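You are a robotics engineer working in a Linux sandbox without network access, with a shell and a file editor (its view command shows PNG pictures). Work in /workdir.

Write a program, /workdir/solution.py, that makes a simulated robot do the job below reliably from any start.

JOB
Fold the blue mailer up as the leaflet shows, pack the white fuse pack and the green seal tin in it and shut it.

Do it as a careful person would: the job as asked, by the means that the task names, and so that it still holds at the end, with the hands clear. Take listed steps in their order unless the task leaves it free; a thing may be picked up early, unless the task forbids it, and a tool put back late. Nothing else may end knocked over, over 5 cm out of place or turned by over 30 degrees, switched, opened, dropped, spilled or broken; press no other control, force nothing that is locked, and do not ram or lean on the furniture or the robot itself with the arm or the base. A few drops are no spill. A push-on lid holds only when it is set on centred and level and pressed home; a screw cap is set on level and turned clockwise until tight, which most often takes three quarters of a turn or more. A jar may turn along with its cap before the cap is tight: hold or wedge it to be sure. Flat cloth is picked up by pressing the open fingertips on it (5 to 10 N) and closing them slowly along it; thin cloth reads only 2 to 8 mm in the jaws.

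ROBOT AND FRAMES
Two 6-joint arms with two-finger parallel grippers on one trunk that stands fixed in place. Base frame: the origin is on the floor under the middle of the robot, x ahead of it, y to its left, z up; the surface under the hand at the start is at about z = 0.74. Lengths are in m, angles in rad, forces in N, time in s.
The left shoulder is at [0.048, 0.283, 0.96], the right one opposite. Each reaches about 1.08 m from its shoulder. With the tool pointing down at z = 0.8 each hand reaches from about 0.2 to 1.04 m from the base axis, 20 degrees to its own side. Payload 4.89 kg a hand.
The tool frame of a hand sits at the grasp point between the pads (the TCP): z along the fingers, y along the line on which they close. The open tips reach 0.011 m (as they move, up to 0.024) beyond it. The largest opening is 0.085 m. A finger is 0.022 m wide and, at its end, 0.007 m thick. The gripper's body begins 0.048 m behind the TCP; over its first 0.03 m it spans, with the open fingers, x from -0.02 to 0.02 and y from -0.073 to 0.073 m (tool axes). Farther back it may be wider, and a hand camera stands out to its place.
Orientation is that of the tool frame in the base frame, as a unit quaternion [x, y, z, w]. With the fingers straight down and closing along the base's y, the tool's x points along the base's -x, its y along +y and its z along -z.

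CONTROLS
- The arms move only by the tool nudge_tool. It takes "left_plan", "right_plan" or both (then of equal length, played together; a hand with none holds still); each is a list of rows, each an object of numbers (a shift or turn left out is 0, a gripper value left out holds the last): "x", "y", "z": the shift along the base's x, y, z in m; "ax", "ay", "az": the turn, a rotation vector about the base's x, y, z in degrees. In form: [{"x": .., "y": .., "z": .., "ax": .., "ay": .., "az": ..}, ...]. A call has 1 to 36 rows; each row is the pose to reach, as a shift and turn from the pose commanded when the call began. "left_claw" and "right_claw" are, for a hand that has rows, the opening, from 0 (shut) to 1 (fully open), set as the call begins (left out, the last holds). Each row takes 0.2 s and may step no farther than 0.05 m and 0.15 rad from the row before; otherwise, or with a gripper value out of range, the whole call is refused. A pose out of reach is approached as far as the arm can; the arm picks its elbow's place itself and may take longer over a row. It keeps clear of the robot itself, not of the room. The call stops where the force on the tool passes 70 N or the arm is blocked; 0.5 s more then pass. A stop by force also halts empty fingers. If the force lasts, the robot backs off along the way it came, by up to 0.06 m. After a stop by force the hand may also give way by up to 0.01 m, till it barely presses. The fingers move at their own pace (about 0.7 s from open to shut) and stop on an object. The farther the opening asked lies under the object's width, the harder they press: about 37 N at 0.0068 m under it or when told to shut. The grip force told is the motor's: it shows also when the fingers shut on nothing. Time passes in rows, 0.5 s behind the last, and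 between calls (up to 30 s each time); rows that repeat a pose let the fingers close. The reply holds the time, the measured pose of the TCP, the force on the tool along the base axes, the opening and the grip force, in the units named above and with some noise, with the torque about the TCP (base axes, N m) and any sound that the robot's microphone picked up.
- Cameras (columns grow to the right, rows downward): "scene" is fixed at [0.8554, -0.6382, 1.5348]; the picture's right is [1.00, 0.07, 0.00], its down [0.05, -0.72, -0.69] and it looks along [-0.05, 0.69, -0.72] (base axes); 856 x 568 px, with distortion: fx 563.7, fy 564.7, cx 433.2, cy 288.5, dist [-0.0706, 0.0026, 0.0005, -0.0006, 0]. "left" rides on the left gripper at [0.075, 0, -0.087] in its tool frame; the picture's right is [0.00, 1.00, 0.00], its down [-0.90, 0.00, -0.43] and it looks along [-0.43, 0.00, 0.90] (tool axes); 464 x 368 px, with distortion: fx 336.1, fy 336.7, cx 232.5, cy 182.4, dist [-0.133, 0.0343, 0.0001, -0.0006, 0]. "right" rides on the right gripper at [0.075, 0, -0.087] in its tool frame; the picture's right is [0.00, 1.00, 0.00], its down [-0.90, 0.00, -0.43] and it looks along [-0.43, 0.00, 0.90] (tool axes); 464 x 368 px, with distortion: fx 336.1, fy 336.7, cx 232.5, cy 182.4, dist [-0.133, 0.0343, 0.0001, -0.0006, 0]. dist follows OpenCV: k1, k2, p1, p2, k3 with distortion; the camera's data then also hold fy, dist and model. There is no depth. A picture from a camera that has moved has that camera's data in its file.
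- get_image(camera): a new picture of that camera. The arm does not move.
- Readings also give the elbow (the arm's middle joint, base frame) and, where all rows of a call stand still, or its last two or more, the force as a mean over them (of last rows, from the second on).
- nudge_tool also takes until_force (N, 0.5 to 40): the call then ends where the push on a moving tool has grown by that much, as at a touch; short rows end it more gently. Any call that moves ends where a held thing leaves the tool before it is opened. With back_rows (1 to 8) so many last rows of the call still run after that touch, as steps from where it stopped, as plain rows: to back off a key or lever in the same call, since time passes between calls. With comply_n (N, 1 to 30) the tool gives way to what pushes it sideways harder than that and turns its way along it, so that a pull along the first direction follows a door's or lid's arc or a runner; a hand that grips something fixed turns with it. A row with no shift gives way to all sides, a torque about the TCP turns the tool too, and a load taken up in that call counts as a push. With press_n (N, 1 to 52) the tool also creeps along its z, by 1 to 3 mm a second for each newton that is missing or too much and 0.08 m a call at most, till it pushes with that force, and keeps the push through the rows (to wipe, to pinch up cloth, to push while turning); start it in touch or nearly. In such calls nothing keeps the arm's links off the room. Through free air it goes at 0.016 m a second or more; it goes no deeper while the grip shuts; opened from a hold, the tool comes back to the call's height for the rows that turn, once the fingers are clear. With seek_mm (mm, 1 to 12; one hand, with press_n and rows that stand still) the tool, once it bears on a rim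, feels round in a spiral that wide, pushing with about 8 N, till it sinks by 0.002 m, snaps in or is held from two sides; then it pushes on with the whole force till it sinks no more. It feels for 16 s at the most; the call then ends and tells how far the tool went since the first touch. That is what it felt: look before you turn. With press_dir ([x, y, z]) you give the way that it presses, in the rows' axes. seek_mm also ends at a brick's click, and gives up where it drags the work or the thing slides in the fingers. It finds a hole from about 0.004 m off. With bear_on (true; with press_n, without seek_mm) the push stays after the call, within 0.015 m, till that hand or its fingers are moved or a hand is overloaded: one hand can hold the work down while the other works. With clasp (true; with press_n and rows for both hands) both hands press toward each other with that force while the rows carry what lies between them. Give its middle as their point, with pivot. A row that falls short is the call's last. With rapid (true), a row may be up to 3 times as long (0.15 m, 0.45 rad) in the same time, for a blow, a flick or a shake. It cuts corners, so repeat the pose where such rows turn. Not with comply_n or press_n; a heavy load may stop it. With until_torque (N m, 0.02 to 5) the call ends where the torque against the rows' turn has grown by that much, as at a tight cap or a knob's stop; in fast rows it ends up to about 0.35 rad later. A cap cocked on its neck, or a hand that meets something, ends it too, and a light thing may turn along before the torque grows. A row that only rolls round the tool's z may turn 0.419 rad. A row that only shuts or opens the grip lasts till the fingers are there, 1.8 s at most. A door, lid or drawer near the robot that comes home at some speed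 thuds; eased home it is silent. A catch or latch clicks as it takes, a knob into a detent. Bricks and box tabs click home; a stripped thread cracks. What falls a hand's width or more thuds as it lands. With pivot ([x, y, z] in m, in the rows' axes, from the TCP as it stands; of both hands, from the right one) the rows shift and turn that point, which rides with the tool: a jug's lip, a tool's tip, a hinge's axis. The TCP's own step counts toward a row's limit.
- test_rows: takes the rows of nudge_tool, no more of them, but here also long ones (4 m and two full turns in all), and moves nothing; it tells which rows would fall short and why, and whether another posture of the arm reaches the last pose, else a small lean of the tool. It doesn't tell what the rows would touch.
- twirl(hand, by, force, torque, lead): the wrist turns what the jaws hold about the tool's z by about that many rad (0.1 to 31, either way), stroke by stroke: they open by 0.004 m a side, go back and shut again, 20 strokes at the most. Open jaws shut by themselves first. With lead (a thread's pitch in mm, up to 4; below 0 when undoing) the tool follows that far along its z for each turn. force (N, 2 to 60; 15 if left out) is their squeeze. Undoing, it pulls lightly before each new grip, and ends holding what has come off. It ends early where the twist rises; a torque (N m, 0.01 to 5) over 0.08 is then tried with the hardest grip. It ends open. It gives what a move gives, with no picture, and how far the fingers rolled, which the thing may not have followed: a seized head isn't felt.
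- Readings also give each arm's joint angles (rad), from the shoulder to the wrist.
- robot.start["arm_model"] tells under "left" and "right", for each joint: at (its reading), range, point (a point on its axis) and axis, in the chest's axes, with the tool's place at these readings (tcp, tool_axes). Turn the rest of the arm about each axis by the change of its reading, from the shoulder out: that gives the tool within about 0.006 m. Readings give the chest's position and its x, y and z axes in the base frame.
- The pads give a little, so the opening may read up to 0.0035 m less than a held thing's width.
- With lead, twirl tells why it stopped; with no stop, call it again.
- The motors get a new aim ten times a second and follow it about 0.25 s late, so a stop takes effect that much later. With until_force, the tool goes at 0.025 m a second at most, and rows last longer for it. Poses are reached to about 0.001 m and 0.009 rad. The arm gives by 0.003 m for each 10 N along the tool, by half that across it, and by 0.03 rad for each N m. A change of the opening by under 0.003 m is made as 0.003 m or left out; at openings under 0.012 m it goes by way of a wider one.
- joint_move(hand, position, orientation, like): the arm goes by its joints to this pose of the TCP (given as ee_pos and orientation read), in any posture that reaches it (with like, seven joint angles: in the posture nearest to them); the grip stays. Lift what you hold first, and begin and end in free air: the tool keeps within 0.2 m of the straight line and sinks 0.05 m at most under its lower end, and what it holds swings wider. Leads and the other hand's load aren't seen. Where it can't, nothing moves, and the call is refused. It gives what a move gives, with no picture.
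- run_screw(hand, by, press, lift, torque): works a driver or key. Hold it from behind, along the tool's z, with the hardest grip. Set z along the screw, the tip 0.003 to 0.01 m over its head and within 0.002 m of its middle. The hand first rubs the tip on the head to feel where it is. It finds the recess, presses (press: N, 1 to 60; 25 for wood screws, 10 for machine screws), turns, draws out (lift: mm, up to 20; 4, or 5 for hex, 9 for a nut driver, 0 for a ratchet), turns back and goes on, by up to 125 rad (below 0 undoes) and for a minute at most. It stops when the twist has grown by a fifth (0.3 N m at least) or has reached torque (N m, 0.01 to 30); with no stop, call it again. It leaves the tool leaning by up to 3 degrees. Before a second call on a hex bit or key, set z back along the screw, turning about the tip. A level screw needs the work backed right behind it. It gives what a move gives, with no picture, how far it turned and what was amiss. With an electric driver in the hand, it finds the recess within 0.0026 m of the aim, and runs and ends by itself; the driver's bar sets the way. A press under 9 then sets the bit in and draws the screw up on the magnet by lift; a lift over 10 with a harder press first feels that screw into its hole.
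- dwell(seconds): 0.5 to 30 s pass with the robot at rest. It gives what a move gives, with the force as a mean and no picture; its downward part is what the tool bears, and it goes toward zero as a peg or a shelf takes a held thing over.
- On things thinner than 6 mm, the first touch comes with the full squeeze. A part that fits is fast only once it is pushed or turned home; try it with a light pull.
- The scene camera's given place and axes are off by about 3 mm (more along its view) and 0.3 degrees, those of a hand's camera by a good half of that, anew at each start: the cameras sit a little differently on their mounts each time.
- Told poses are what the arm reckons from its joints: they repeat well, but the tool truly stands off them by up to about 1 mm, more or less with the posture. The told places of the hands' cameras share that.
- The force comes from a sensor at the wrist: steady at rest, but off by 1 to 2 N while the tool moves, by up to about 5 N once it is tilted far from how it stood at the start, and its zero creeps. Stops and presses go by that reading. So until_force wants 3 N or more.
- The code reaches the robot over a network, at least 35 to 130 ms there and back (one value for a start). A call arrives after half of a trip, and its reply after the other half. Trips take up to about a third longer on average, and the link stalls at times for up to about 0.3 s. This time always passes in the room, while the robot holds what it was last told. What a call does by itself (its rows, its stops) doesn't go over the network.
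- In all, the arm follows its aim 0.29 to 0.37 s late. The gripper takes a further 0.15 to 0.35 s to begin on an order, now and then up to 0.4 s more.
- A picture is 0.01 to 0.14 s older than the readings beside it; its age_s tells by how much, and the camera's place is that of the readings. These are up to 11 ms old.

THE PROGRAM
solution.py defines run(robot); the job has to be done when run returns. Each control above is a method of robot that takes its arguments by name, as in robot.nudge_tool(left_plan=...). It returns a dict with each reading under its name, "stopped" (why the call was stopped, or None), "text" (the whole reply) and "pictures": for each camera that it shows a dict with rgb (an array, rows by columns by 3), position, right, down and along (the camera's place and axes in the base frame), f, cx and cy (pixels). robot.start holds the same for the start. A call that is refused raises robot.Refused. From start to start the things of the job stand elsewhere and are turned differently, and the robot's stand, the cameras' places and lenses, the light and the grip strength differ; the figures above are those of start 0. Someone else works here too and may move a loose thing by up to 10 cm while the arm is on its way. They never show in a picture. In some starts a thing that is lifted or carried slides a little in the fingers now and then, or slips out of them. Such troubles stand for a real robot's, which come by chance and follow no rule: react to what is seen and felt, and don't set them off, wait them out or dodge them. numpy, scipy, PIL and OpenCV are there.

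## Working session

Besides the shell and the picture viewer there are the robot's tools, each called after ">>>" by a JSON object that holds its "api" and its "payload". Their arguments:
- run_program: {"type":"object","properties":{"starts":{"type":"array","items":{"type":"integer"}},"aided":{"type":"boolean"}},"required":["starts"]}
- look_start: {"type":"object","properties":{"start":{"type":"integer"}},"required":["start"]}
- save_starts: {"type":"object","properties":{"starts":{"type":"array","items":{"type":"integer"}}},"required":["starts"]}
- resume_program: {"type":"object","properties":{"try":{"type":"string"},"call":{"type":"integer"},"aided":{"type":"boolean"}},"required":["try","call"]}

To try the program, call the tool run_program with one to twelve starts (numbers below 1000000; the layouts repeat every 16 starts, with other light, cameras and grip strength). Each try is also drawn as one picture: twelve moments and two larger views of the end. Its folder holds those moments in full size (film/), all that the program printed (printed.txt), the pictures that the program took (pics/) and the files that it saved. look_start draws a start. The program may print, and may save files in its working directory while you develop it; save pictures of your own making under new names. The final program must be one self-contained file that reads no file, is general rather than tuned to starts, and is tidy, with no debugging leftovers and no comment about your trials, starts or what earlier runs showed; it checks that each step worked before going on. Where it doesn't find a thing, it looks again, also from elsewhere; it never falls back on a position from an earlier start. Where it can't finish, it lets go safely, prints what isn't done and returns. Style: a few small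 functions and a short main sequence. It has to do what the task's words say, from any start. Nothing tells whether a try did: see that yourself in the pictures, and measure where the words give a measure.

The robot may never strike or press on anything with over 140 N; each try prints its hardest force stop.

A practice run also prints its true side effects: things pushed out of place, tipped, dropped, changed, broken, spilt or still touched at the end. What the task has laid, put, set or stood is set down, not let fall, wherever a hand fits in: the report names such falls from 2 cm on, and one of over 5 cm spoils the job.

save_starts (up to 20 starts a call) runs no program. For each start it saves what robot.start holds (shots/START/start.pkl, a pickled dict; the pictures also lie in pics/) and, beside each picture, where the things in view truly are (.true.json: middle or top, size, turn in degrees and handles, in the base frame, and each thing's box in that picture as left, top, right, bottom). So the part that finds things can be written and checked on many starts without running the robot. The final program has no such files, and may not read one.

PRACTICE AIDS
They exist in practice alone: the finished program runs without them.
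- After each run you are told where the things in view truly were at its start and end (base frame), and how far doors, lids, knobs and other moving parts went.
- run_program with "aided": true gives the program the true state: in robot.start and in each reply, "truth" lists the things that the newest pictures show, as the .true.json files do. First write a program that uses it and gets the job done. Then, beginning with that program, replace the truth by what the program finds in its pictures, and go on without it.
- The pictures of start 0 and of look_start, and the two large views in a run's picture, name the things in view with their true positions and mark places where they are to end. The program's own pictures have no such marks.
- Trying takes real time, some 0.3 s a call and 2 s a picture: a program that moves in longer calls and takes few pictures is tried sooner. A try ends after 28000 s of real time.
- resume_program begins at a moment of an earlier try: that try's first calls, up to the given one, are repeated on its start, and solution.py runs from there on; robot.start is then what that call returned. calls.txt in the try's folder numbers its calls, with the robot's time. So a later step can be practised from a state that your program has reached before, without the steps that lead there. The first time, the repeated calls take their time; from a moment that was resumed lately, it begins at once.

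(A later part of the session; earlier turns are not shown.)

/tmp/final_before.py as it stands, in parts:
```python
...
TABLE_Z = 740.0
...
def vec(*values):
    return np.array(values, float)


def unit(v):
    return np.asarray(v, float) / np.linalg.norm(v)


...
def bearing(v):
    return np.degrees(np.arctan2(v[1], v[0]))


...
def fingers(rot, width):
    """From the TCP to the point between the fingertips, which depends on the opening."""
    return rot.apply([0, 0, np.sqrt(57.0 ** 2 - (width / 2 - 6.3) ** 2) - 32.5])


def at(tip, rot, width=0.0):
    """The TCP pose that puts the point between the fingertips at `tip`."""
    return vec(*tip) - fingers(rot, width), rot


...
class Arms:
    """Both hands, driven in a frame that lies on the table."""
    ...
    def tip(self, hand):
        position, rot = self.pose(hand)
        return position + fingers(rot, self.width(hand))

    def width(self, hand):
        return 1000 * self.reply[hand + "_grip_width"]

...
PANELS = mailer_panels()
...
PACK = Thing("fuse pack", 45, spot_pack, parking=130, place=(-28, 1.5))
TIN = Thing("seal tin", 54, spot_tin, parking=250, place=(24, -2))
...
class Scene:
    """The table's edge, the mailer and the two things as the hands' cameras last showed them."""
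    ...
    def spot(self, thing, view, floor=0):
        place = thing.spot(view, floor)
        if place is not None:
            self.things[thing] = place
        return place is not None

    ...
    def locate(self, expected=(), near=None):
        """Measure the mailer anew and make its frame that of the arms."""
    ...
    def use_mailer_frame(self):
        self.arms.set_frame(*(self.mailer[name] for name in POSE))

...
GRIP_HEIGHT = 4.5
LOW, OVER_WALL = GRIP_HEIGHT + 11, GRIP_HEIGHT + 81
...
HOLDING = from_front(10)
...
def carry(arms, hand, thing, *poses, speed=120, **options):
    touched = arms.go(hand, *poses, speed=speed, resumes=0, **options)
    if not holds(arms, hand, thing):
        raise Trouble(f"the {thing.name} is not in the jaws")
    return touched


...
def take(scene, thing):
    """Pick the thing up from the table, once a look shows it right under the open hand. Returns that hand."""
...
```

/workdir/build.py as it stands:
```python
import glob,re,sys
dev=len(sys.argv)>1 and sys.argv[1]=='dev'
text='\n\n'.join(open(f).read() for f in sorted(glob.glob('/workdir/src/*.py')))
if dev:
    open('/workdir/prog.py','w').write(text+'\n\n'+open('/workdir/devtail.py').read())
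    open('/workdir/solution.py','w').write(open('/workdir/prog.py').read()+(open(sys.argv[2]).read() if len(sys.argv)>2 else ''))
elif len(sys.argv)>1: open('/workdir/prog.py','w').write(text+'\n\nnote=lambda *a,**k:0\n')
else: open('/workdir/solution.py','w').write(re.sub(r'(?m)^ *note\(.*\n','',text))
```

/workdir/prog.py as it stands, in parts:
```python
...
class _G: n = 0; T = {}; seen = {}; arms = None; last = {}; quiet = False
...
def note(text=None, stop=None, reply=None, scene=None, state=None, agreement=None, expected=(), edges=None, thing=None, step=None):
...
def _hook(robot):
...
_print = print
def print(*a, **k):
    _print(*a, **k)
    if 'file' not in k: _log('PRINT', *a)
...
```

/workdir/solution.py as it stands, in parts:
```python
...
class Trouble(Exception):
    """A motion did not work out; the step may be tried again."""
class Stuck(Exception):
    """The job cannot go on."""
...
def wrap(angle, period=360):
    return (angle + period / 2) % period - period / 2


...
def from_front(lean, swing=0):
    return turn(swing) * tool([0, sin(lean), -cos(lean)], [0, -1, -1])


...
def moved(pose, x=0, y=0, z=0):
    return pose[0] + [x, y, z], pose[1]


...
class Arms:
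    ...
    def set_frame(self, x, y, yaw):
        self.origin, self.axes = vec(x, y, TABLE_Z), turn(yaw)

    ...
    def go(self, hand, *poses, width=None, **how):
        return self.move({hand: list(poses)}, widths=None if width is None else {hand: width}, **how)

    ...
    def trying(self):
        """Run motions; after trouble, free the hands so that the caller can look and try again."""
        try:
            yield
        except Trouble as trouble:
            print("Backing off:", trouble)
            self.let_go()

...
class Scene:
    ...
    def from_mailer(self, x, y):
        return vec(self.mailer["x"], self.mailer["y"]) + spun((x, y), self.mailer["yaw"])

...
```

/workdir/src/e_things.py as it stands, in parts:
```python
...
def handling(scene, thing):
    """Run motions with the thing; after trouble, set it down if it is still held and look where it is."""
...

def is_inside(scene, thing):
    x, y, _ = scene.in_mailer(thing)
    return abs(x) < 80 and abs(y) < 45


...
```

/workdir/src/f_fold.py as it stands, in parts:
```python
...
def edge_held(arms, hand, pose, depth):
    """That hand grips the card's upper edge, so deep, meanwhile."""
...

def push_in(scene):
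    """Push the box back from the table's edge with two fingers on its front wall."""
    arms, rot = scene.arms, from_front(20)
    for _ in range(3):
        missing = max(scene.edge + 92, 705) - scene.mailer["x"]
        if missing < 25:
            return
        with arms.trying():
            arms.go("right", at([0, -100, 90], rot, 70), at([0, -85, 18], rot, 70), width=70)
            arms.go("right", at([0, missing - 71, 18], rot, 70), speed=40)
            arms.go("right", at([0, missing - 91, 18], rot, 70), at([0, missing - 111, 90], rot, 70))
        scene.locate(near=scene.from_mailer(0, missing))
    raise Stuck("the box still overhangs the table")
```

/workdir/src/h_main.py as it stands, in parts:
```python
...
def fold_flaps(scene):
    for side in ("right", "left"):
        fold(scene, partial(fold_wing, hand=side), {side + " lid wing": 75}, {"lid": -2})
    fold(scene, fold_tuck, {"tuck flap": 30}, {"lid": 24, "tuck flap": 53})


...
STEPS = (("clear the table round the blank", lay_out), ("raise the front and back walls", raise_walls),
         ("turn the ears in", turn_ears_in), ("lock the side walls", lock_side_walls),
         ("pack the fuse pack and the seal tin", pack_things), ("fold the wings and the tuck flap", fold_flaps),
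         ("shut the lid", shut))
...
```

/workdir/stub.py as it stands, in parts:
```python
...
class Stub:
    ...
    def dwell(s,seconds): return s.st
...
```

```bash
cd /workdir && cat devtail.py && ls *.py
```

```text
# ================================================================ DEV ONLY
import pickle as _pk
np.set_printoptions(precision=1, suppress=True, linewidth=200)
_SH = {'front wall': 'F', 'back wall': 'B', 'lid': 'lid', 'tuck flap': 'tuck'}
for _s in HANDS:
    for _a, _b in (('front ear', 'fe'), ('back ear', 'be'), ('outer wall', 'o'), ('wall top', 't'), ('inner wall', 'i'), ('lid wing', 'w')):
        _SH[_s + ' ' + _a] = _s[0].upper() + _b
class _G: n = 0; T = {}; seen = {}; arms = None; last = {}; quiet = False
def _log(*a):
    with open('log.txt', 'a') as f: print(_G.n, *a, file=f)
def _dump(name, o):
    with open(name, 'ab') as f: _pk.dump(o, f)
def note(text=None, stop=None, reply=None, scene=None, state=None, agreement=None, expected=(), edges=None, thing=None, step=None):
    F = lambda r: ' '.join(f"{h[0]}{np.round(r[h + '_contact_force']).astype(int)}w{1000 * r[h + '_grip_width']:.0f}" for h in HANDS)
    if reply is not None:
        _G.last = reply
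        if stop and 'as much as' not in stop: _log('   STOP', stop[:110], F(reply), [v for k, v in reply.items() if 'out of reach' in k])
        if reply.get('heard'): _log('   HEARD', reply['heard'])
    if text: _log('  ', text, F(_G.last))
    if state is not None:
        m = _G.seen.get('blue mailer'); t = vec(m['centre'][0] * 1000, m['centre'][1] * 1000, m['yaw']) if m else None
        ta = {n[12:]: v['now'] for n, v in _G.seen.items() if 'now' in v}; p = vec(*(state[k] for k in POSE))
        _log('LOC', p, 'err', wrap(p - t) if m else None, f'ag {agreement:.2f}', ' '.join(f"{_SH[k]}={state[k]:.0f}" + (f"({ta[k]:.0f})" if k in ta else '') for k in expected),
             '' if edges is None else f'edges {vec(*edges)} mounts {scene.mounts.ravel()}', f"tilt {m['tilt']}" if m and m['tilt'] > 2 else '', f"t={_G.last.get('clock')}")
        _G.seen = {}
        _dump('states.pk', (_G.n, scene.mounts, scene.edge, state, {k.name: v for k, v in scene.things.items()}, scene.arms.clicks))
    if thing is not None:
        t = next((v for k, v in _G.T.items() if k.endswith(thing.name)), None); p = scene.things[thing]
        _log('   saw', thing.name, p, 'err', None if not t else (p[:2] - 1000 * vec(*t['centre'][:2]), round(t['centre'][2] * 1000 - 740), t['tilt']))
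    if step is not None:
        _log('STEP', step, STEPS[step][0])
        _dump('states.pk', (_G.n, scene.mounts, scene.edge, scene.mailer, {k.name: v for k, v in scene.things.items()}, scene.arms.clicks))
def _hook(robot):
    def wrapped(name, f):
        def g(**k):
            _G.n += 1; o = f(**k)
            if name == 'get_image':
                tr = o.get('truth', []); tr = {t['name']: t for t in (tr if isinstance(tr, list) else tr['things'])}
                _G.T.update(tr); _G.seen.update(tr); c = k['camera']
                if c in o['pictures']: _dump('data.pk', dict(n=_G.n, cam=c, pic=o['pictures'][c], truth=tr, known=dict(_G.T), width=1000 * _G.last.get(c + '_grip_width', .085)))
            else: _G.last = o
            return o
        return g
    for name in ('nudge_tool', 'dwell', 'get_image'): setattr(robot, name, wrapped(name, getattr(robot, name)))
_print = print
def print(*a, **k):
    _print(*a, **k)
    if 'file' not in k: _log('PRINT', *a)
def _resume(robot, run_dir, call):
    """Scene as it was at that call of that try."""
    _hook(robot); _G.n = call; robot.start = robot.dwell(seconds=0.5); scene = Scene(Arms(robot))
    with open(f'/workdir/runs/{run_dir}/states.pk', 'rb') as f:
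        while f.peek(1):
            s = _pk.load(f)
            if s[0] <= call: _, scene.mounts, scene.edge, scene.mailer, th, scene.arms.clicks = s
    scene.things = {t: th[t.name] for t in (PACK, TIN) if t.name in th}; scene.use_mailer_frame()
    return scene
_run = run
def run(robot):
    _hook(robot); _run(robot)
ang.py
build.py
cage.py
cal.py
collect.py
core.py
dev.py
devr.py
devtail.py
dl.py
drag.py
ds.py
ev.py
eyes.py
fold.py
geo.py
grip_view.py
inject.py
it.py
kin.py
lay.py
lid.py
lid_A.py
lidv.py
mailer.py
moves.py
pack.py
prog.py
seams.py
sim.py
smoke.py
snip.py
solution.py
st2.py
st3.py
stops.py
stub.py
t.py
t2.py
t3.py
t4.py
t5.py
t6.py
t7.py
vis.py
vt.py
```

```bash
cd /workdir && cat > snip.py <<'E'

def _built(robot, call, pack, tin, x=715):
    _hook(robot); _G.n = call; robot.start = robot.dwell(seconds=0.5); scene = Scene(Arms(robot)); scene.edge = 580
    for k in PANELS:
        if 'wall' in k or 'ear' in k: scene.mailer[k] = 89
    scene.mailer['x'] = x
    scene.things = {PACK: vec(*pack), TIN: vec(*tin)}
    scene.locate()
    return scene
def _peek(scene, hand, thing, tag):
    arms = scene.arms
    view = scene.view(hand)
    p, r = arms.aim[hand]; tip = p + fingers(r, arms.width(hand))
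    place = thing.spot(view, tip[2] - TABLE_Z - GRIP_HEIGHT)
    t = next((v for k, v in _G.T.items() if k.endswith(thing.name)), None); m = _G.T.get('blue mailer')
    _print(tag, 'tip', tip, 'w', round(arms.width(hand), 1), 'seen', place, 'true', t['centre'], t['yaw'], t['tilt'], 'box', m and (m['centre'], m['yaw']))
def run(robot):
    scene = _built(robot, 267, (985.6, 372, -4.3), (830, -400, 0)); thing = PACK
    arms, hand = scene.arms, take(scene, thing)
    _peek(scene, hand, thing, 'lifted')
    scene.use_mailer_frame()
    (x, y, _), g = arms.tip(hand), np.sign(arms.tip(hand)[0])
    way = [(g * 255, min(y, 60), LOW), (g * 185, -12, LOW), (g * 160, -12, OVER_WALL), (*thing.place, OVER_WALL)]
    way = [at(point, HOLDING, thing.width) for point in way]
    carry(arms, hand, thing, *way[:2])
    _peek(scene, hand, thing, 'beside')
    carry(arms, hand, thing, way[2])
    _peek(scene, hand, thing, 'raised')
    carry(arms, hand, thing, way[3])
    _peek(scene, hand, thing, 'over')
E
python3 build.py dev snip.py
```

```text
(no output)
```

>>> {"api": "resume_program", "payload": {"try": "064_start78", "call": 267, "aided": true}}

```text
start 78: the program ran to its end; ended at 566 s after 18 calls; force stops 0; side effects: kit fuses is still touched; picture: runs/065_start78/film.png
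truly, at the start (base frame, m): blue mailer middle [0.791, -0.071, 0.741], turned 27.0 degrees; white fuse pack middle [0.986, 0.371, 0.749], turned -4.0 degrees; blue mailer inside top [0.789, -0.068, 0.743], turned 27.0 degrees; green seal tin middle [0.72, -0.294, 0.749], turned 106.0 degrees; blue mailer tuck flap middle [0.669, 0.164, 0.741], turned to -0.0 degrees (shut 90.0, open 0.0); blue mailer left inner wall middle [0.614, -0.163, 0.741], turned to 0.0 degrees (shut 90.0, open 0.0); blue mailer right lid wing middle [0.806, 0.139, 0.741], turned to 0.0 degrees (shut 90.0, open 0.0); blue mailer lid middle [0.708, 0.088, 0.741], turned to -0.0 degrees (shut 90.0, open 0.0); blue mailer left wall top middle [0.644, -0.147, 0.741], turned to -0.0 degrees (shut 90.0, open 0.0); blue mailer left front ear middle [0.724, -0.206, 0.741], turned to -0.0 degrees (shut 90.0, open 0.0); blue mailer left outer wall middle [0.675, -0.131, 0.741], turned to -0.0 degrees (shut 90.0, open 0.0); blue mailer left lid wing middle [0.61, 0.038, 0.741], turned to 0.0 degrees (shut 90.0, open 0.0); blue mailer back wall middle [0.749, 0.009, 0.741], turned to -0.0 degrees (shut 90.0, open 0.0); blue mailer right back ear middle [0.857, 0.063, 0.741], turned to 0.0 degrees (shut 90.0, open 0.0); blue mailer left back ear middle [0.642, -0.048, 0.741], turned to 0.0 degrees (shut 90.0, open 0.0); blue mailer front wall middle [0.832, -0.152, 0.741], turned to 0.0 degrees (shut 90.0, open 0.0)
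truly, at the end (base frame, m): blue mailer middle [0.711, -0.056, 0.741], turned -105.0 degrees; white fuse pack middle [0.737, 0.026, 0.819], turned -1.0 degrees; blue mailer inside top [0.715, -0.057, 0.743], turned -105.0 degrees; green seal tin middle [0.83, -0.4, 0.749], turned 106.0 degrees; blue mailer left wall top middle [0.736, 0.036, 0.805], turned to 82.7 degrees (shut 90.0, open 0.0); blue mailer left front ear middle [0.704, 0.045, 0.772], turned to 89.5 degrees (shut 90.0, open 0.0); blue mailer left inner wall middle [0.735, 0.032, 0.774], turned to 96.6 degrees (shut 90.0, open 0.0); blue mailer left outer wall middle [0.736, 0.039, 0.773], turned to 89.6 degrees (shut 90.0, open 0.0); blue mailer left lid wing middle [0.797, 0.035, 0.863], turned to 0.3 degrees (shut 90.0, open 0.0); blue mailer left back ear middle [0.767, 0.027, 0.772], turned to 89.5 degrees (shut 90.0, open 0.0); blue mailer front wall middle [0.654, -0.04, 0.773], turned to 89.5 degrees (shut 90.0, open 0.0); blue mailer lid middle [0.769, -0.071, 0.862], turned to 0.1 degrees (shut 90.0, open 0.0); blue mailer back wall middle [0.768, -0.071, 0.773], turned to 89.5 degrees (shut 90.0, open 0.0); blue mailer tuck flap middle [0.769, -0.072, 0.947], turned to 0.2 degrees (shut 90.0, open 0.0); blue mailer right wall top middle [0.686, -0.148, 0.805], turned to 90.0 degrees (shut 90.0, open 0.0); blue mailer right outer wall middle [0.685, -0.151, 0.773], turned to 89.6 degrees (shut 90.0, open 0.0)
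truly, parts that move: blue mailer tuck flap turns from 90 (shut) to 0 (open) degrees: -0 at the start, -0 to 0.3 on the way, 0.2 at the end; blue mailer left inner wall turns from 90 (shut) to 0 (open) degrees: 0 at the start, 0 to 109.6 on the way, 96.6 at the end; blue mailer right lid wing turns from 90 (shut) to 0 (open) degrees: 0 at the start, -8 to 13.2 on the way, -0.5 at the end; blue mailer lid turns from 90 (shut) to 0 (open) degrees: -0 at the start, -11.2 to 7.4 on the way, 0.1 at the end; blue mailer left wall top turns from 90 (shut) to 0 (open) degrees: -0 at the start, -0.5 to 99.6 on the way, 82.7 at the end; blue mailer left front ear turns from 90 (shut) to 0 (open) degrees: -0 at the start, -33.2 to 153.8 on the way, 89.5 at the end; blue mailer left outer wall turns from 90 (shut) to 0 (open) degrees: -0 at the start, -0 to 90.4 on the way, 89.6 at the end; blue mailer left lid wing turns from 90 (shut) to 0 (open) degrees: 0 at the start, 0 to 0.5 on the way, 0.3 at the end
lifted tip [985.2 372.8 755.5] w 44.8 seen [984.7 374.4  -2.9] true [0.986, 0.374, 0.761] -3.0 0 box ([0.705, -0.003, 0.741], -90.0)
beside tip [696.1 184.  755.5] w 44.8 seen [715.2 184.3  -0.7] true [0.726, 0.183, 0.75] -1.0 0 box ([0.705, -0.003, 0.741], -90.0)
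raised tip [695.6 159.  825.5] w 44.8 seen [715.1 159.7  -0.4] true [0.726, 0.158, 0.82] -1.0 0 box ([0.705, -0.003, 0.741], -90.0)
over tip [706.8  26.8 825.5] w 44.8 seen [726.4  26.4  -2.2] true [0.737, 0.026, 0.819] -1.0 0 box ([0.711, -0.056, 0.741], -105.0)
```

```bash
cd /workdir && cp /tmp/final_064.py solution.py && ls runs/065_start78/pics | grep png | tr '\n' ' ' && python3 - <<'E'
import cv2, numpy as np, glob
fs=sorted(glob.glob('/workdir/runs/065_start78/pics/*_left.png'))[-4:]
ims=[]
for f in fs:
    im=cv2.imread(f); cv2.putText(im,f[-12:],(5,15),0,0.5,(0,0,255),1); ims.append(im)
cv2.imwrite('/tmp/held.png',np.vstack([np.hstack(ims[i:i+2]) for i in (0,2)]))
E
cat src/b_eyes.py | sed -n '/^def patch/,$p'; grep -n "things\[" src/*.py | cut -c1-170; cat kin.py | head -40
```

```text
314_left.png 315_right.png 317_left.png 319_left.png 323_left.png 325_left.png 327_left.png 329_left.png def patch(view, mask, height, least, most):
    """The points (x, y) of the largest convex patch of `mask` at that height whose area is in range, or None."""
    xs, ys = np.arange(450, 1150), np.arange(-700, 700)
    plan = cv2.morphologyEx(np.uint8(view.sample(mask, grid(xs, ys, height)) > 0.5), cv2.MORPH_CLOSE, np.ones((7, 7)))
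    hulls = [cv2.convexHull(c) for c in cv2.findContours(plan, cv2.RETR_EXTERNAL, cv2.CHAIN_APPROX_SIMPLE)[0]]
    hulls = [hull for hull in hulls if least < cv2.contourArea(hull) < most]
    if not hulls:
        return None
    return np.argwhere(cv2.fillConvexPoly(0 * plan, max(hulls, key=cv2.contourArea), 1)) + vec(xs[0], ys[0])


def spot_tin(view, floor):
    """The tin's x and y, from its green, and a heading."""
    red, green, blue = np.moveaxis(cv2.blur(view.rgb, (3, 3)), 2, 0)
    points = patch(view, green - np.maximum(red, blue) > 0.05, floor + 15, 800, 5000)
    return None if points is None else vec(*points.mean(0), 0)


def spot_pack(view, floor):
    """The pack's x, y and heading, from the red band across one end and the print beside it."""
    red, green, blue = np.moveaxis(view.rgb, 2, 0)
    band = patch(view, red - np.maximum(green, blue) > 0.3 * red + 0.04, floor + 19, 200, 1000)
    if band is None:
        return None
    along, across = np.linalg.eigh(np.cov(band.T))[1].T
    paper = cv2.morphologyEx(view.rgb.min(2), cv2.MORPH_CLOSE, np.ones((9, 9)))
    ink = (paper - green).clip(0) * (paper > 0.45)

    def print_toward(way):
        label = grid(np.arange(14, 88), np.arange(-17, 18), floor + 19)
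        label[..., :2] = band.mean(0) + label[..., :2] @ [way, across]
        return view.sample(ink, label).mean()

    along = max(along, -along, key=print_toward)
    return vec(*band.mean(0) + 44 * along, bearing(along))
src/d_scene.py:26:            self.things[thing] = place
src/d_scene.py:93:        place, yaw = self.things[thing], self.mailer["yaw"]
src/e_things.py:64:        x, y, heading = scene.things[thing]
src/e_things.py:70:        off = np.linalg.norm(scene.things[thing][:2] - (x, y)) if scene.find(thing, hand) else np.inf
src/e_things.py:71:        if height == 50 and off < 3 and abs(wrap(scene.things[thing][2] - heading, 180)) < 5:
src/e_things.py:72:            close_on(arms, hand, thing, at([*scene.things[thing][:2], GRIP_HEIGHT], rot, thing.width))
src/e_things.py:82:        side = np.sign(scene.things[thing][1])
src/e_things.py:84:        if side * scene.things[thing][1] > aside - 30:
import numpy as np, pickle
from scipy.spatial.transform import Rotation as Rot
ST=pickle.load(open('/workdir/shots/0/start.pkl','rb')); AM=ST['arm_model']; J=[0,1,3,4,5,6]
def rod(a,t):
    K=np.array([[0,-a[2],a[1]],[a[2],0,-a[0]],[-a[1],a[0],0]]); return np.eye(3)+np.sin(t)*K+(1-np.cos(t))*K@K
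class Arm:
    def __init__(s,h):
        m=AM[h]; s.at=np.array(m['at'])[J]; s.rng=np.array(m['range'])[J]
        s.P=np.array(m['point'])[J]+[0,0,.96]; s.A=np.array(m['axis'])[J]; s.A/=np.linalg.norm(s.A,axis=1)[:,None]
        s.tcp=np.array(m['tcp'])+[0,0,.96]; s.R=Rot.from_matrix(np.array(m['tool_axes']).T).as_matrix(); s.q=s.at.copy()
    def fk(s,q):
        R=np.eye(3); t=np.zeros(3); P=[];A=[]
        for i in range(6):
            P.append(R@s.P[i]+t); A.append(R@s.A[i]); r=rod(s.A[i],q[i]-s.at[i])
            t=t+R@(s.P[i]-r@s.P[i]); R=R@r
        return R@s.tcp+t,R@s.R,np.array(P),np.array(A)
    def ik(s,p,R):
        q=s.q.copy()
        for it in range(30):
            p0,R0,P,A=s.fk(q); e=np.r_[p-p0,0.3*Rot.from_matrix(R@R0.T).as_rotvec()]
            if np.linalg.norm(e)<1e-4: break
            Jm=np.c_[np.cross(A,p0-P),0.3*A].T
            dq=Jm.T@np.linalg.solve(Jm@Jm.T+1e-5*np.eye(6),e); dq*=min(1,.3/np.abs(dq).max())
            q=np.clip(q+dq,s.rng[:,0],s.rng[:,1])
        s.q=q; return np.linalg.norm(e)
    def caps(s):
        p,R,P,A=s.fk(s.q); z=R[:,2]; w=p-.242*z; u=(P[3]-P[4]); u/=np.linalg.norm(u)
        return [(p-.11*z,w-.025*z,.042),(w,P[4]+A[4]*np.sign(A[4]@(P[4]-w))*.02,.045),(P[4],P[3],.045),(P[3],P[2],.042)]
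def segd(a,b,c,d):
    t=np.linspace(0,1,12)[:,None]; X=a+(b-a)*t; v=d-c; k=np.clip((X-c)@v/(v@v),0,1)[:,None]
    return np.linalg.norm(X-c-k*v,axis=1).min()
```

View /tmp/held.png

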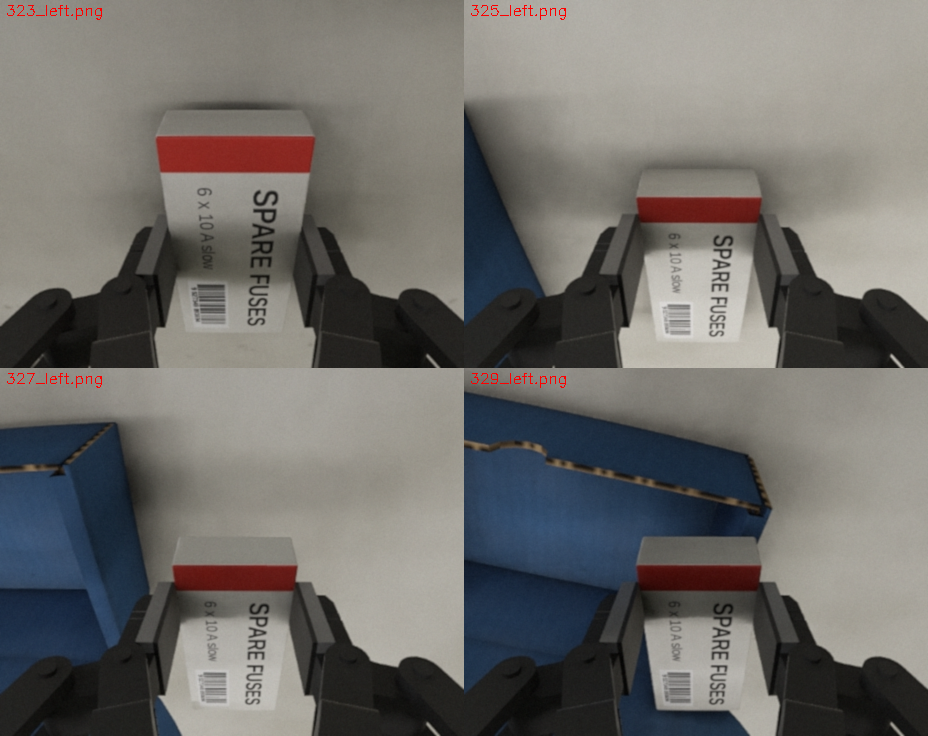

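```bash
cd /workdir && cp -r src old/src_064 && python3 - <<'E'
def sub(p, old, new):
    s=open(p).read(); assert s.count(old)==1, (p, old, s.count(old)); open(p,'w').write(s.replace(old,new))
sub('src/b_eyes.py','''    """The tin's x and y, from its green, and a heading."""''','''    """The tin's x, y, heading (any will do) and width, from its green."""''')
sub('src/b_eyes.py','''vec(*points.mean(0), 0)''','''vec(*points.mean(0), 0, np.ptp(points @ unit(view.axes[0, :2])))''')
sub('src/b_eyes.py','''"""The pack's x, y and heading, from''','''"""The pack's x, y, heading and width, from''')
sub('src/b_eyes.py','''44 * along, bearing(along))''','''44 * along, bearing(along), np.ptp(band @ across))''')
sub('src/d_scene.py','''self.things[thing] = place\n''','''self.things[thing] = place[:3]\n''')
s=open('src/e_things.py').read()
print(s[s.index('def is_inside'):])
s=open('src/f_fold.py').read()
print(s[s.index('def push_in'):])
print(open('src/h_main.py').read())
E
sed -n '255,266p' runs/064_start78/calls.txt | tr '\n' ';'
```

```text
def is_inside(scene, thing):
    x, y, _ = scene.in_mailer(thing)
    return abs(x) < 80 and abs(y) < 45


def lies_well(scene, thing):
    """Whether the thing leaves room for the tuck flap, the wings and the other thing."""
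    x, y, heading = scene.in_mailer(thing)
    if thing is TIN:
        return abs(x) < 54 and -22 < y < 33
    return -60 < x < -15 and y - 22.5 * abs(cos(heading)) > -3 and y < 11 and abs(cos(heading)) < 0.15


def bring(scene, thing):
    """Fetch the thing from the table, low as far as the mailer and then over its side wall. Returns the hand."""
    arms, hand = scene.arms, take(scene, thing)
    scene.use_mailer_frame()
    (x, y, _), g = arms.tip(hand), np.sign(arms.tip(hand)[0])
    way = [(g * 255, min(y, 60), LOW), (g * 185, -12, LOW), (g * 160, -12, OVER_WALL), (*thing.place, OVER_WALL)]
    way = [at(point, HOLDING, thing.width) for point in way]
    carry(arms, hand, thing, moved(arms.pose(hand), x=g * max(0, 255 - g * x)), *way[:2])
    carry(arms, hand, thing, *way[2:])
    lower(arms, hand, thing, BOX_FLOOR)
    if arms.tip(hand)[2] > 30:
        carry(arms, hand, thing, *way[::-1])
        raise Trouble(f"the {thing.name} came down on something")
    release(arms, hand, thing, 6, 250)
    return hand


def slide(scene, hand, thing, goal, rot, floor):
    """Bear on the thing's top and slide it to `goal`, away from a wall that leaves no room for the jaws."""
    arms, start = scene.arms, vec(*scene.in_mailer(thing)[:2])
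    touch = start + 13 * unit(goal - start)
    scene.use_mailer_frame()
    arms.rest()
    arms.go(hand, pressing(touch[0], -10, rot, 130), pressing(*touch, rot, 50))
    arms.press({hand: pressing(*touch, rot, floor + 19)}, 8)
    arms.shift(hand, *(goal - start), speed=30)
    arms.shift(hand, z=230)


def reseat(scene, hand, thing):
    """Grip the thing where it lies in the mailer and shift it to its place."""
    arms, (x, y, heading) = scene.arms, scene.in_mailer(thing)
    rot = turn(wrap(heading - 90, 180)) * HOLDING
    scene.use_mailer_frame()
    arms.rest()
    arms.go(hand, at([x, -10, 130], rot, thing.width), at([x, y, 80], rot, thing.width), width=thing.width + 12)
    close_on(arms, hand, thing, at([x, y, BOX_FLOOR + GRIP_HEIGHT], rot, thing.width))
    carry(arms, hand, thing, at([*thing.place, BOX_FLOOR + LOW], HOLDING, thing.width), speed=30)
    lower(arms, hand, thing, BOX_FLOOR)
    release(arms, hand, thing, 6, 250)


def look_inside(scene, hand, thing):
    scene.arms.go(hand, at([0, 10, 255], DOWN), width=0)
    scene.find(thing, hand, BOX_FLOOR)
    note(text=f"{thing.name} in mailer at {vec(*scene.in_mailer(thing))}")


def advance(scene, thing):
    """Move the thing from where it lies toward its place in the mailer, and look where it has come to lie."""
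    x, y, _ = scene.in_mailer(thing)
    hand = "left" if x < 0 else "right"
    if abs(x) > 175 or abs(y) > 130:
        hand = bring(scene, thing)
    elif not is_inside(scene, thing):
        slide(scene, hand, thing, vec(SIDE[hand] * 220, y), DOWN, 0)
        return scene.find(thing, hand)
    elif thing is TIN:
        slide(scene, hand, thing, vec(*thing.place), HOLDING, BOX_FLOOR)
    elif abs(x) < 42:
        reseat(scene, hand, thing)
    look_inside(scene, hand, thing)


def stow(scene, thing):
    for _ in range(6):
        with handling(scene, thing):
            advance(scene, thing)
        scene.locate()
        if lies_well(scene, thing):
            return
    if not is_inside(scene, thing):
        raise Stuck(f"the {thing.name} is not in the mailer")


def slide_pack(scene):
    """Push the pack toward the left wall, where the jaws could not have put it, to make room for the tin."""
    arms = scene.arms
    for _ in range(2):
        x, y, _ = scene.in_mailer(PACK)
        if x < -44:
            return
        with arms.trying():
            scene.use_mailer_frame()
            arms.go("left", at([x + 46, -10, 130], HOLDING), at([x + 46, y, 34], HOLDING), width=0)
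            arms.go("left", at([x + 46, y, 9], HOLDING), speed=60)
            arms.go("left", at([-16, y, 9], HOLDING), speed=30)
            arms.go("left", at([-6, y, 12], HOLDING), at([-6, -5, 250], HOLDING))
            look_inside(scene, "left", PACK)
        arms.rest()

def push_in(scene):
    """Push the box back from the table's edge with two fingers on its front wall."""
    arms, rot = scene.arms, from_front(20)
    for _ in range(3):
        missing = max(scene.edge + 92, 705) - scene.mailer["x"]
        if missing < 25:
            return
        with arms.trying():
            arms.go("right", at([0, -100, 90], rot, 70), at([0, -85, 18], rot, 70), width=70)
            arms.go("right", at([0, missing - 71, 18], rot, 70), speed=40)
            arms.go("right", at([0, missing - 91, 18], rot, 70), at([0, missing - 111, 90], rot, 70))
        scene.locate(near=scene.from_mailer(0, missing))
    raise Stuck("the box still overhangs the table")

# ---------------------------------------------------------------- the job

UPRIGHT = {"front wall": 84, "back wall": 84}


def fold(scene, motion, least, also=(), clicks=0):
    """Repeat the motion until the panels stand at their `least` angles or more and so many tabs have clicked.

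    `also` names further panels that the motion bends.
    """
    for _ in range(3):
        with scene.arms.trying():
            motion(scene)
        scene.locate(dict.fromkeys(least, 88) | dict(also))
        short = [name for name, angle in least.items() if scene.mailer[name] < angle]
        if not short and scene.arms.clicks >= clicks:
            return
    raise Stuck(f"the {' and the '.join(short) or 'tabs'} did not stay in place")


def lay_out(scene):
    scene.first_look()
    park(scene, PACK)
    park(scene, TIN)
    scene.locate()


def raise_walls(scene):
    fold(scene, fold_back_wall, {"back wall": 80})
    fold(scene, fold_front_wall, {"front wall": 80}, {"back wall": 87, "left front ear": -15, "right front ear": -15})


def turn_ears_in(scene):
    for side in ("right", "left"):
        fold(scene, partial(fold_ears, hand=side), {side + " front ear": 78, side + " back ear": 78}, {"front wall": 83, "back wall": 82})
    fold(scene, square_up, UPRIGHT)


def lock_side_wall(scene, side, clicks):
    if any(scene.mailer[name] < angle for name, angle in UPRIGHT.items()):
        fold(scene, square_up, UPRIGHT)
    fold_side_wall(scene, side, clicks)


def lock_side_walls(scene):
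    for side in HANDS:
        clicks = scene.arms.clicks + 2
        least = {side + " outer wall": 80, side + " wall top": 45, side + " inner wall": 55}
        fold(scene, partial(lock_side_wall, side=side, clicks=clicks), least, dict.fromkeys(UPRIGHT, 88), clicks)
    push_in(scene)


def pack_things(scene):
    stow(scene, PACK)
    slide_pack(scene)
    stow(scene, TIN)


def fold_flaps(scene):
    for side in ("right", "left"):
        fold(scene, partial(fold_wing, hand=side), {side + " lid wing": 75}, {"lid": -2})
    fold(scene, fold_tuck, {"tuck flap": 30}, {"lid": 24, "tuck flap": 53})


def shut(scene):
    for _ in range(2):
        fold(scene, shut_lid, {"lid": 80}, {"tuck flap": 88})
        if lid_is_flush(scene):
            return
    raise Stuck("the lid does not lie flush")


STEPS = (("clear the table round the blank", lay_out), ("raise the front and back walls", raise_walls),
         ("turn the ears in", turn_ears_in), ("lock the side walls", lock_side_walls),
         ("pack the fuse pack and the seal tin", pack_things), ("fold the wings and the tuck flap", fold_flaps),
         ("shut the lid", shut))


def run(robot):
    scene = Scene(Arms(robot))
    for done, (_, step) in enumerate(STEPS):
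        note(scene=scene, step=done)
        try:
            step(scene)
        except (Trouble, Stuck) as reason:
            scene.arms.let_go()
            print(f"Stopped: {reason}. Not done:", "; ".join(what for what, _ in STEPS[done:]))
            return
    print("The mailer is folded, packed and shut.")

255 519.2 s nudge_tool;256 520.9 s nudge_tool;257 521.9 s nudge_tool;258 524.3 s nudge_tool;259 525.6 s nudge_tool;260 527.2 s nudge_tool;261 529.6 s nudge_tool;262 529.7 s get_image;263 529.9 s get_image;264 535.9 s nudge_tool;265 539.4 s nudge_tool;266 540.8 s nudge_tool;
```

```bash
cd /workdir && python3 - <<'E'
def sub(p, old, new):
    s=open(p).read(); assert s.count(old)==1, (p, old, s.count(old)); open(p,'w').write(s.replace(old,new))
sub('src/e_things.py','''def bring(scene, thing):
''','''def has_slid(scene, hand, thing):
    """Whether the hand's camera shows the held thing off the middle of the jaws, or so narrow that it has sunk in them."""
    tip = scene.arms.tip(hand)
    seen = thing.spot(scene.view(hand), tip[2] - GRIP_HEIGHT)
    note(text=f"HELD {thing.name} {None if seen is None else seen - [*scene.from_mailer(*tip[:2]), 0, thing.width]}")
    return seen is None or np.linalg.norm(seen[:2] - scene.from_mailer(*tip[:2])) > 7 or seen[3] < thing.width - 3.5


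def bring(scene, thing):
''')
sub('src/e_things.py','''    carry(arms, hand, thing, moved(arms.pose(hand), x=g * max(0, 255 - g * x)), *way[:2])
    carry(arms, hand, thing, *way[2:])
''','''    carry(arms, hand, thing, moved(arms.pose(hand), x=g * max(0, 255 - g * x)), way[0])
    for k in (1, 2):
        carry(arms, hand, thing, way[k])
        if has_slid(scene, hand, thing):
            carry(arms, hand, thing, *way[k - 1::-1])
            raise Trouble(f"the {thing.name} has slid in the jaws")
    carry(arms, hand, thing, way[3])
''')
sub('src/e_things.py','''    for _ in range(6):
        with handling(scene, thing):
            advance''','''    for _ in range(6):
        if not is_inside(scene, thing):
            centre_box(scene)
        with handling(scene, thing):
            advance''')
s=open('src/f_fold.py').read()
s=s[:s.index('def push_in')]+'''def centre_box(scene):
    """Take the box by its front wall and slide it until it stands square before the robot, clear of the table's edge."""
    arms, goal = scene.arms, (max(scene.edge + 92, 705), 0)
    pose = at([0, -59, 36], from_front(0, 90), 3)
    for _ in range(4):
        if np.linalg.norm(scene.from_mailer(0, 0) - goal) < 25 and abs(wrap(scene.mailer["yaw"] + 90)) < 6:
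            return
        with arms.trying(), edge_held(arms, "right", pose, 29):
            arms.set_frame(*goal, -90)
            arms.go("right", pose, speed=40, spin=15)
        scene.locate(near=goal)
    raise Stuck("the box did not come to stand square on the table")
'''
open('src/f_fold.py','w').write(s)
sub('src/h_main.py','''    push_in(scene)
''','')
sub('src/h_main.py','''def fold_flaps(scene):
''','''def fold_flaps(scene):
    centre_box(scene)
''')
s=open('snip.py').read()
s=s[:s.index('def _peek')]+'''def run(robot):
    scene = _built(robot, 261, (985.6, 372, -4.3), (830, -400, 0), x=608)
    for _, step in STEPS[4:]: step(scene)
    print('done')
'''
open('snip.py','w').write(s)
E
python3 build.py dev snip.py && python3 -m pyflakes solution.py 2>/dev/null | head
```

```text
(no output)
```

>>> {"api": "resume_program", "payload": {"try": "064_start78", "call": 261, "aided": true}}

```text
start 78: the program ran to its end; ended at 866 s after 171 calls; force stops 0; side effects: none; picture: runs/066_start78/film.png
truly, at the start (base frame, m): blue mailer middle [0.791, -0.071, 0.741], turned 27.0 degrees; white fuse pack middle [0.986, 0.371, 0.749], turned -4.0 degrees; blue mailer inside top [0.789, -0.068, 0.743], turned 27.0 degrees; green seal tin middle [0.72, -0.294, 0.749], turned 106.0 degrees; blue mailer tuck flap middle [0.669, 0.164, 0.741], turned to -0.0 degrees (shut 90.0, open 0.0); blue mailer left inner wall middle [0.614, -0.163, 0.741], turned to 0.0 degrees (shut 90.0, open 0.0); blue mailer right lid wing middle [0.806, 0.139, 0.741], turned to 0.0 degrees (shut 90.0, open 0.0); blue mailer lid middle [0.708, 0.088, 0.741], turned to -0.0 degrees (shut 90.0, open 0.0); blue mailer left wall top middle [0.644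, -0.147, 0.741], turned to -0.0 degrees (shut 90.0, open 0.0); blue mailer left front ear middle [0.724, -0.206, 0.741], turned to -0.0 degrees (shut 90.0, open 0.0); blue mailer left outer wall middle [0.675, -0.131, 0.741], turned to -0.0 degrees (shut 90.0, open 0.0); blue mailer left lid wing middle [0.61, 0.038, 0.741], turned to 0.0 degrees (shut 90.0, open 0.0); blue mailer back wall middle [0.749, 0.009, 0.741], turned to -0.0 degrees (shut 90.0, open 0.0); blue mailer right back ear middle [0.857, 0.063, 0.741], turned to 0.0 degrees (shut 90.0, open 0.0); blue mailer left back ear middle [0.642, -0.048, 0.741], turned to 0.0 degrees (shut 90.0, open 0.0); blue mailer front wall middle [0.832, -0.152, 0.741], turned to 0.0 degrees (shut 90.0, open 0.0)
truly, at the end (base frame, m): blue mailer right wall top middle [0.709, -0.096, 0.805], turned to 89.8 degrees (shut 90.0, open 0.0); blue mailer left wall top middle [0.713, 0.094, 0.805], turned to 83.0 degrees (shut 90.0, open 0.0); blue mailer right lid wing middle [0.71, -0.089, 0.779], turned to 89.1 degrees (shut 90.0, open 0.0); blue mailer left lid wing middle [0.714, 0.086, 0.779], turned to 89.1 degrees (shut 90.0, open 0.0); blue mailer right outer wall middle [0.709, -0.1, 0.773], turned to 89.6 degrees (shut 90.0, open 0.0); blue mailer left outer wall middle [0.713, 0.097, 0.773], turned to 89.6 degrees (shut 90.0, open 0.0); blue mailer left inner wall middle [0.713, 0.09, 0.774], turned to 96.3 degrees (shut 90.0, open 0.0); blue mailer right inner wall middle [0.709, -0.093, 0.774], turned to 89.6 degrees (shut 90.0, open 0.0); blue mailer lid middle [0.711, -0.001, 0.802], turned to 91.1 degrees (shut 90.0, open 0.0); blue mailer front wall middle [0.652, 0.0, 0.773], turned to 89.2 degrees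 (shut 90.0, open 0.0); blue mailer tuck flap middle [0.655, 0.0, 0.772], turned to 88.5 degrees (shut 90.0, open 0.0); blue mailer back wall middle [0.769, -0.002, 0.773], turned to 91.2 degrees (shut 90.0, open 0.0)
truly, parts that move: blue mailer tuck flap turns from 90 (shut) to 0 (open) degrees: -0 at the start, -0 to 113.7 on the way, 88.5 at the end; blue mailer left inner wall turns from 90 (shut) to 0 (open) degrees: 0 at the start, 0 to 109.6 on the way, 96.3 at the end; blue mailer right lid wing turns from 90 (shut) to 0 (open) degrees: 0 at the start, -8 to 150.8 on the way, 89.1 at the end; blue mailer lid turns from 90 (shut) to 0 (open) degrees: -0 at the start, -11.2 to 91.1 on the way, 91.1 at the end; blue mailer left wall top turns from 90 (shut) to 0 (open) degrees: -0 at the start, -0.5 to 99.6 on the way, 83 at the end; blue mailer left front ear turns from 90 (shut) to 0 (open) degrees: -0 at the start, -33.2 to 153.8 on the way, 89.5 at the end; blue mailer left outer wall turns from 90 (shut) to 0 (open) degrees: -0 at the start, -0 to 90.4 on the way, 89.6 at the end; blue mailer left lid wing turns from 90 (shut) to 0 (open) degrees: 0 at the start, 0 to 148 on the way, 89.1 at the end
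Backing off: the fuse pack has slid in the jaws
done
```

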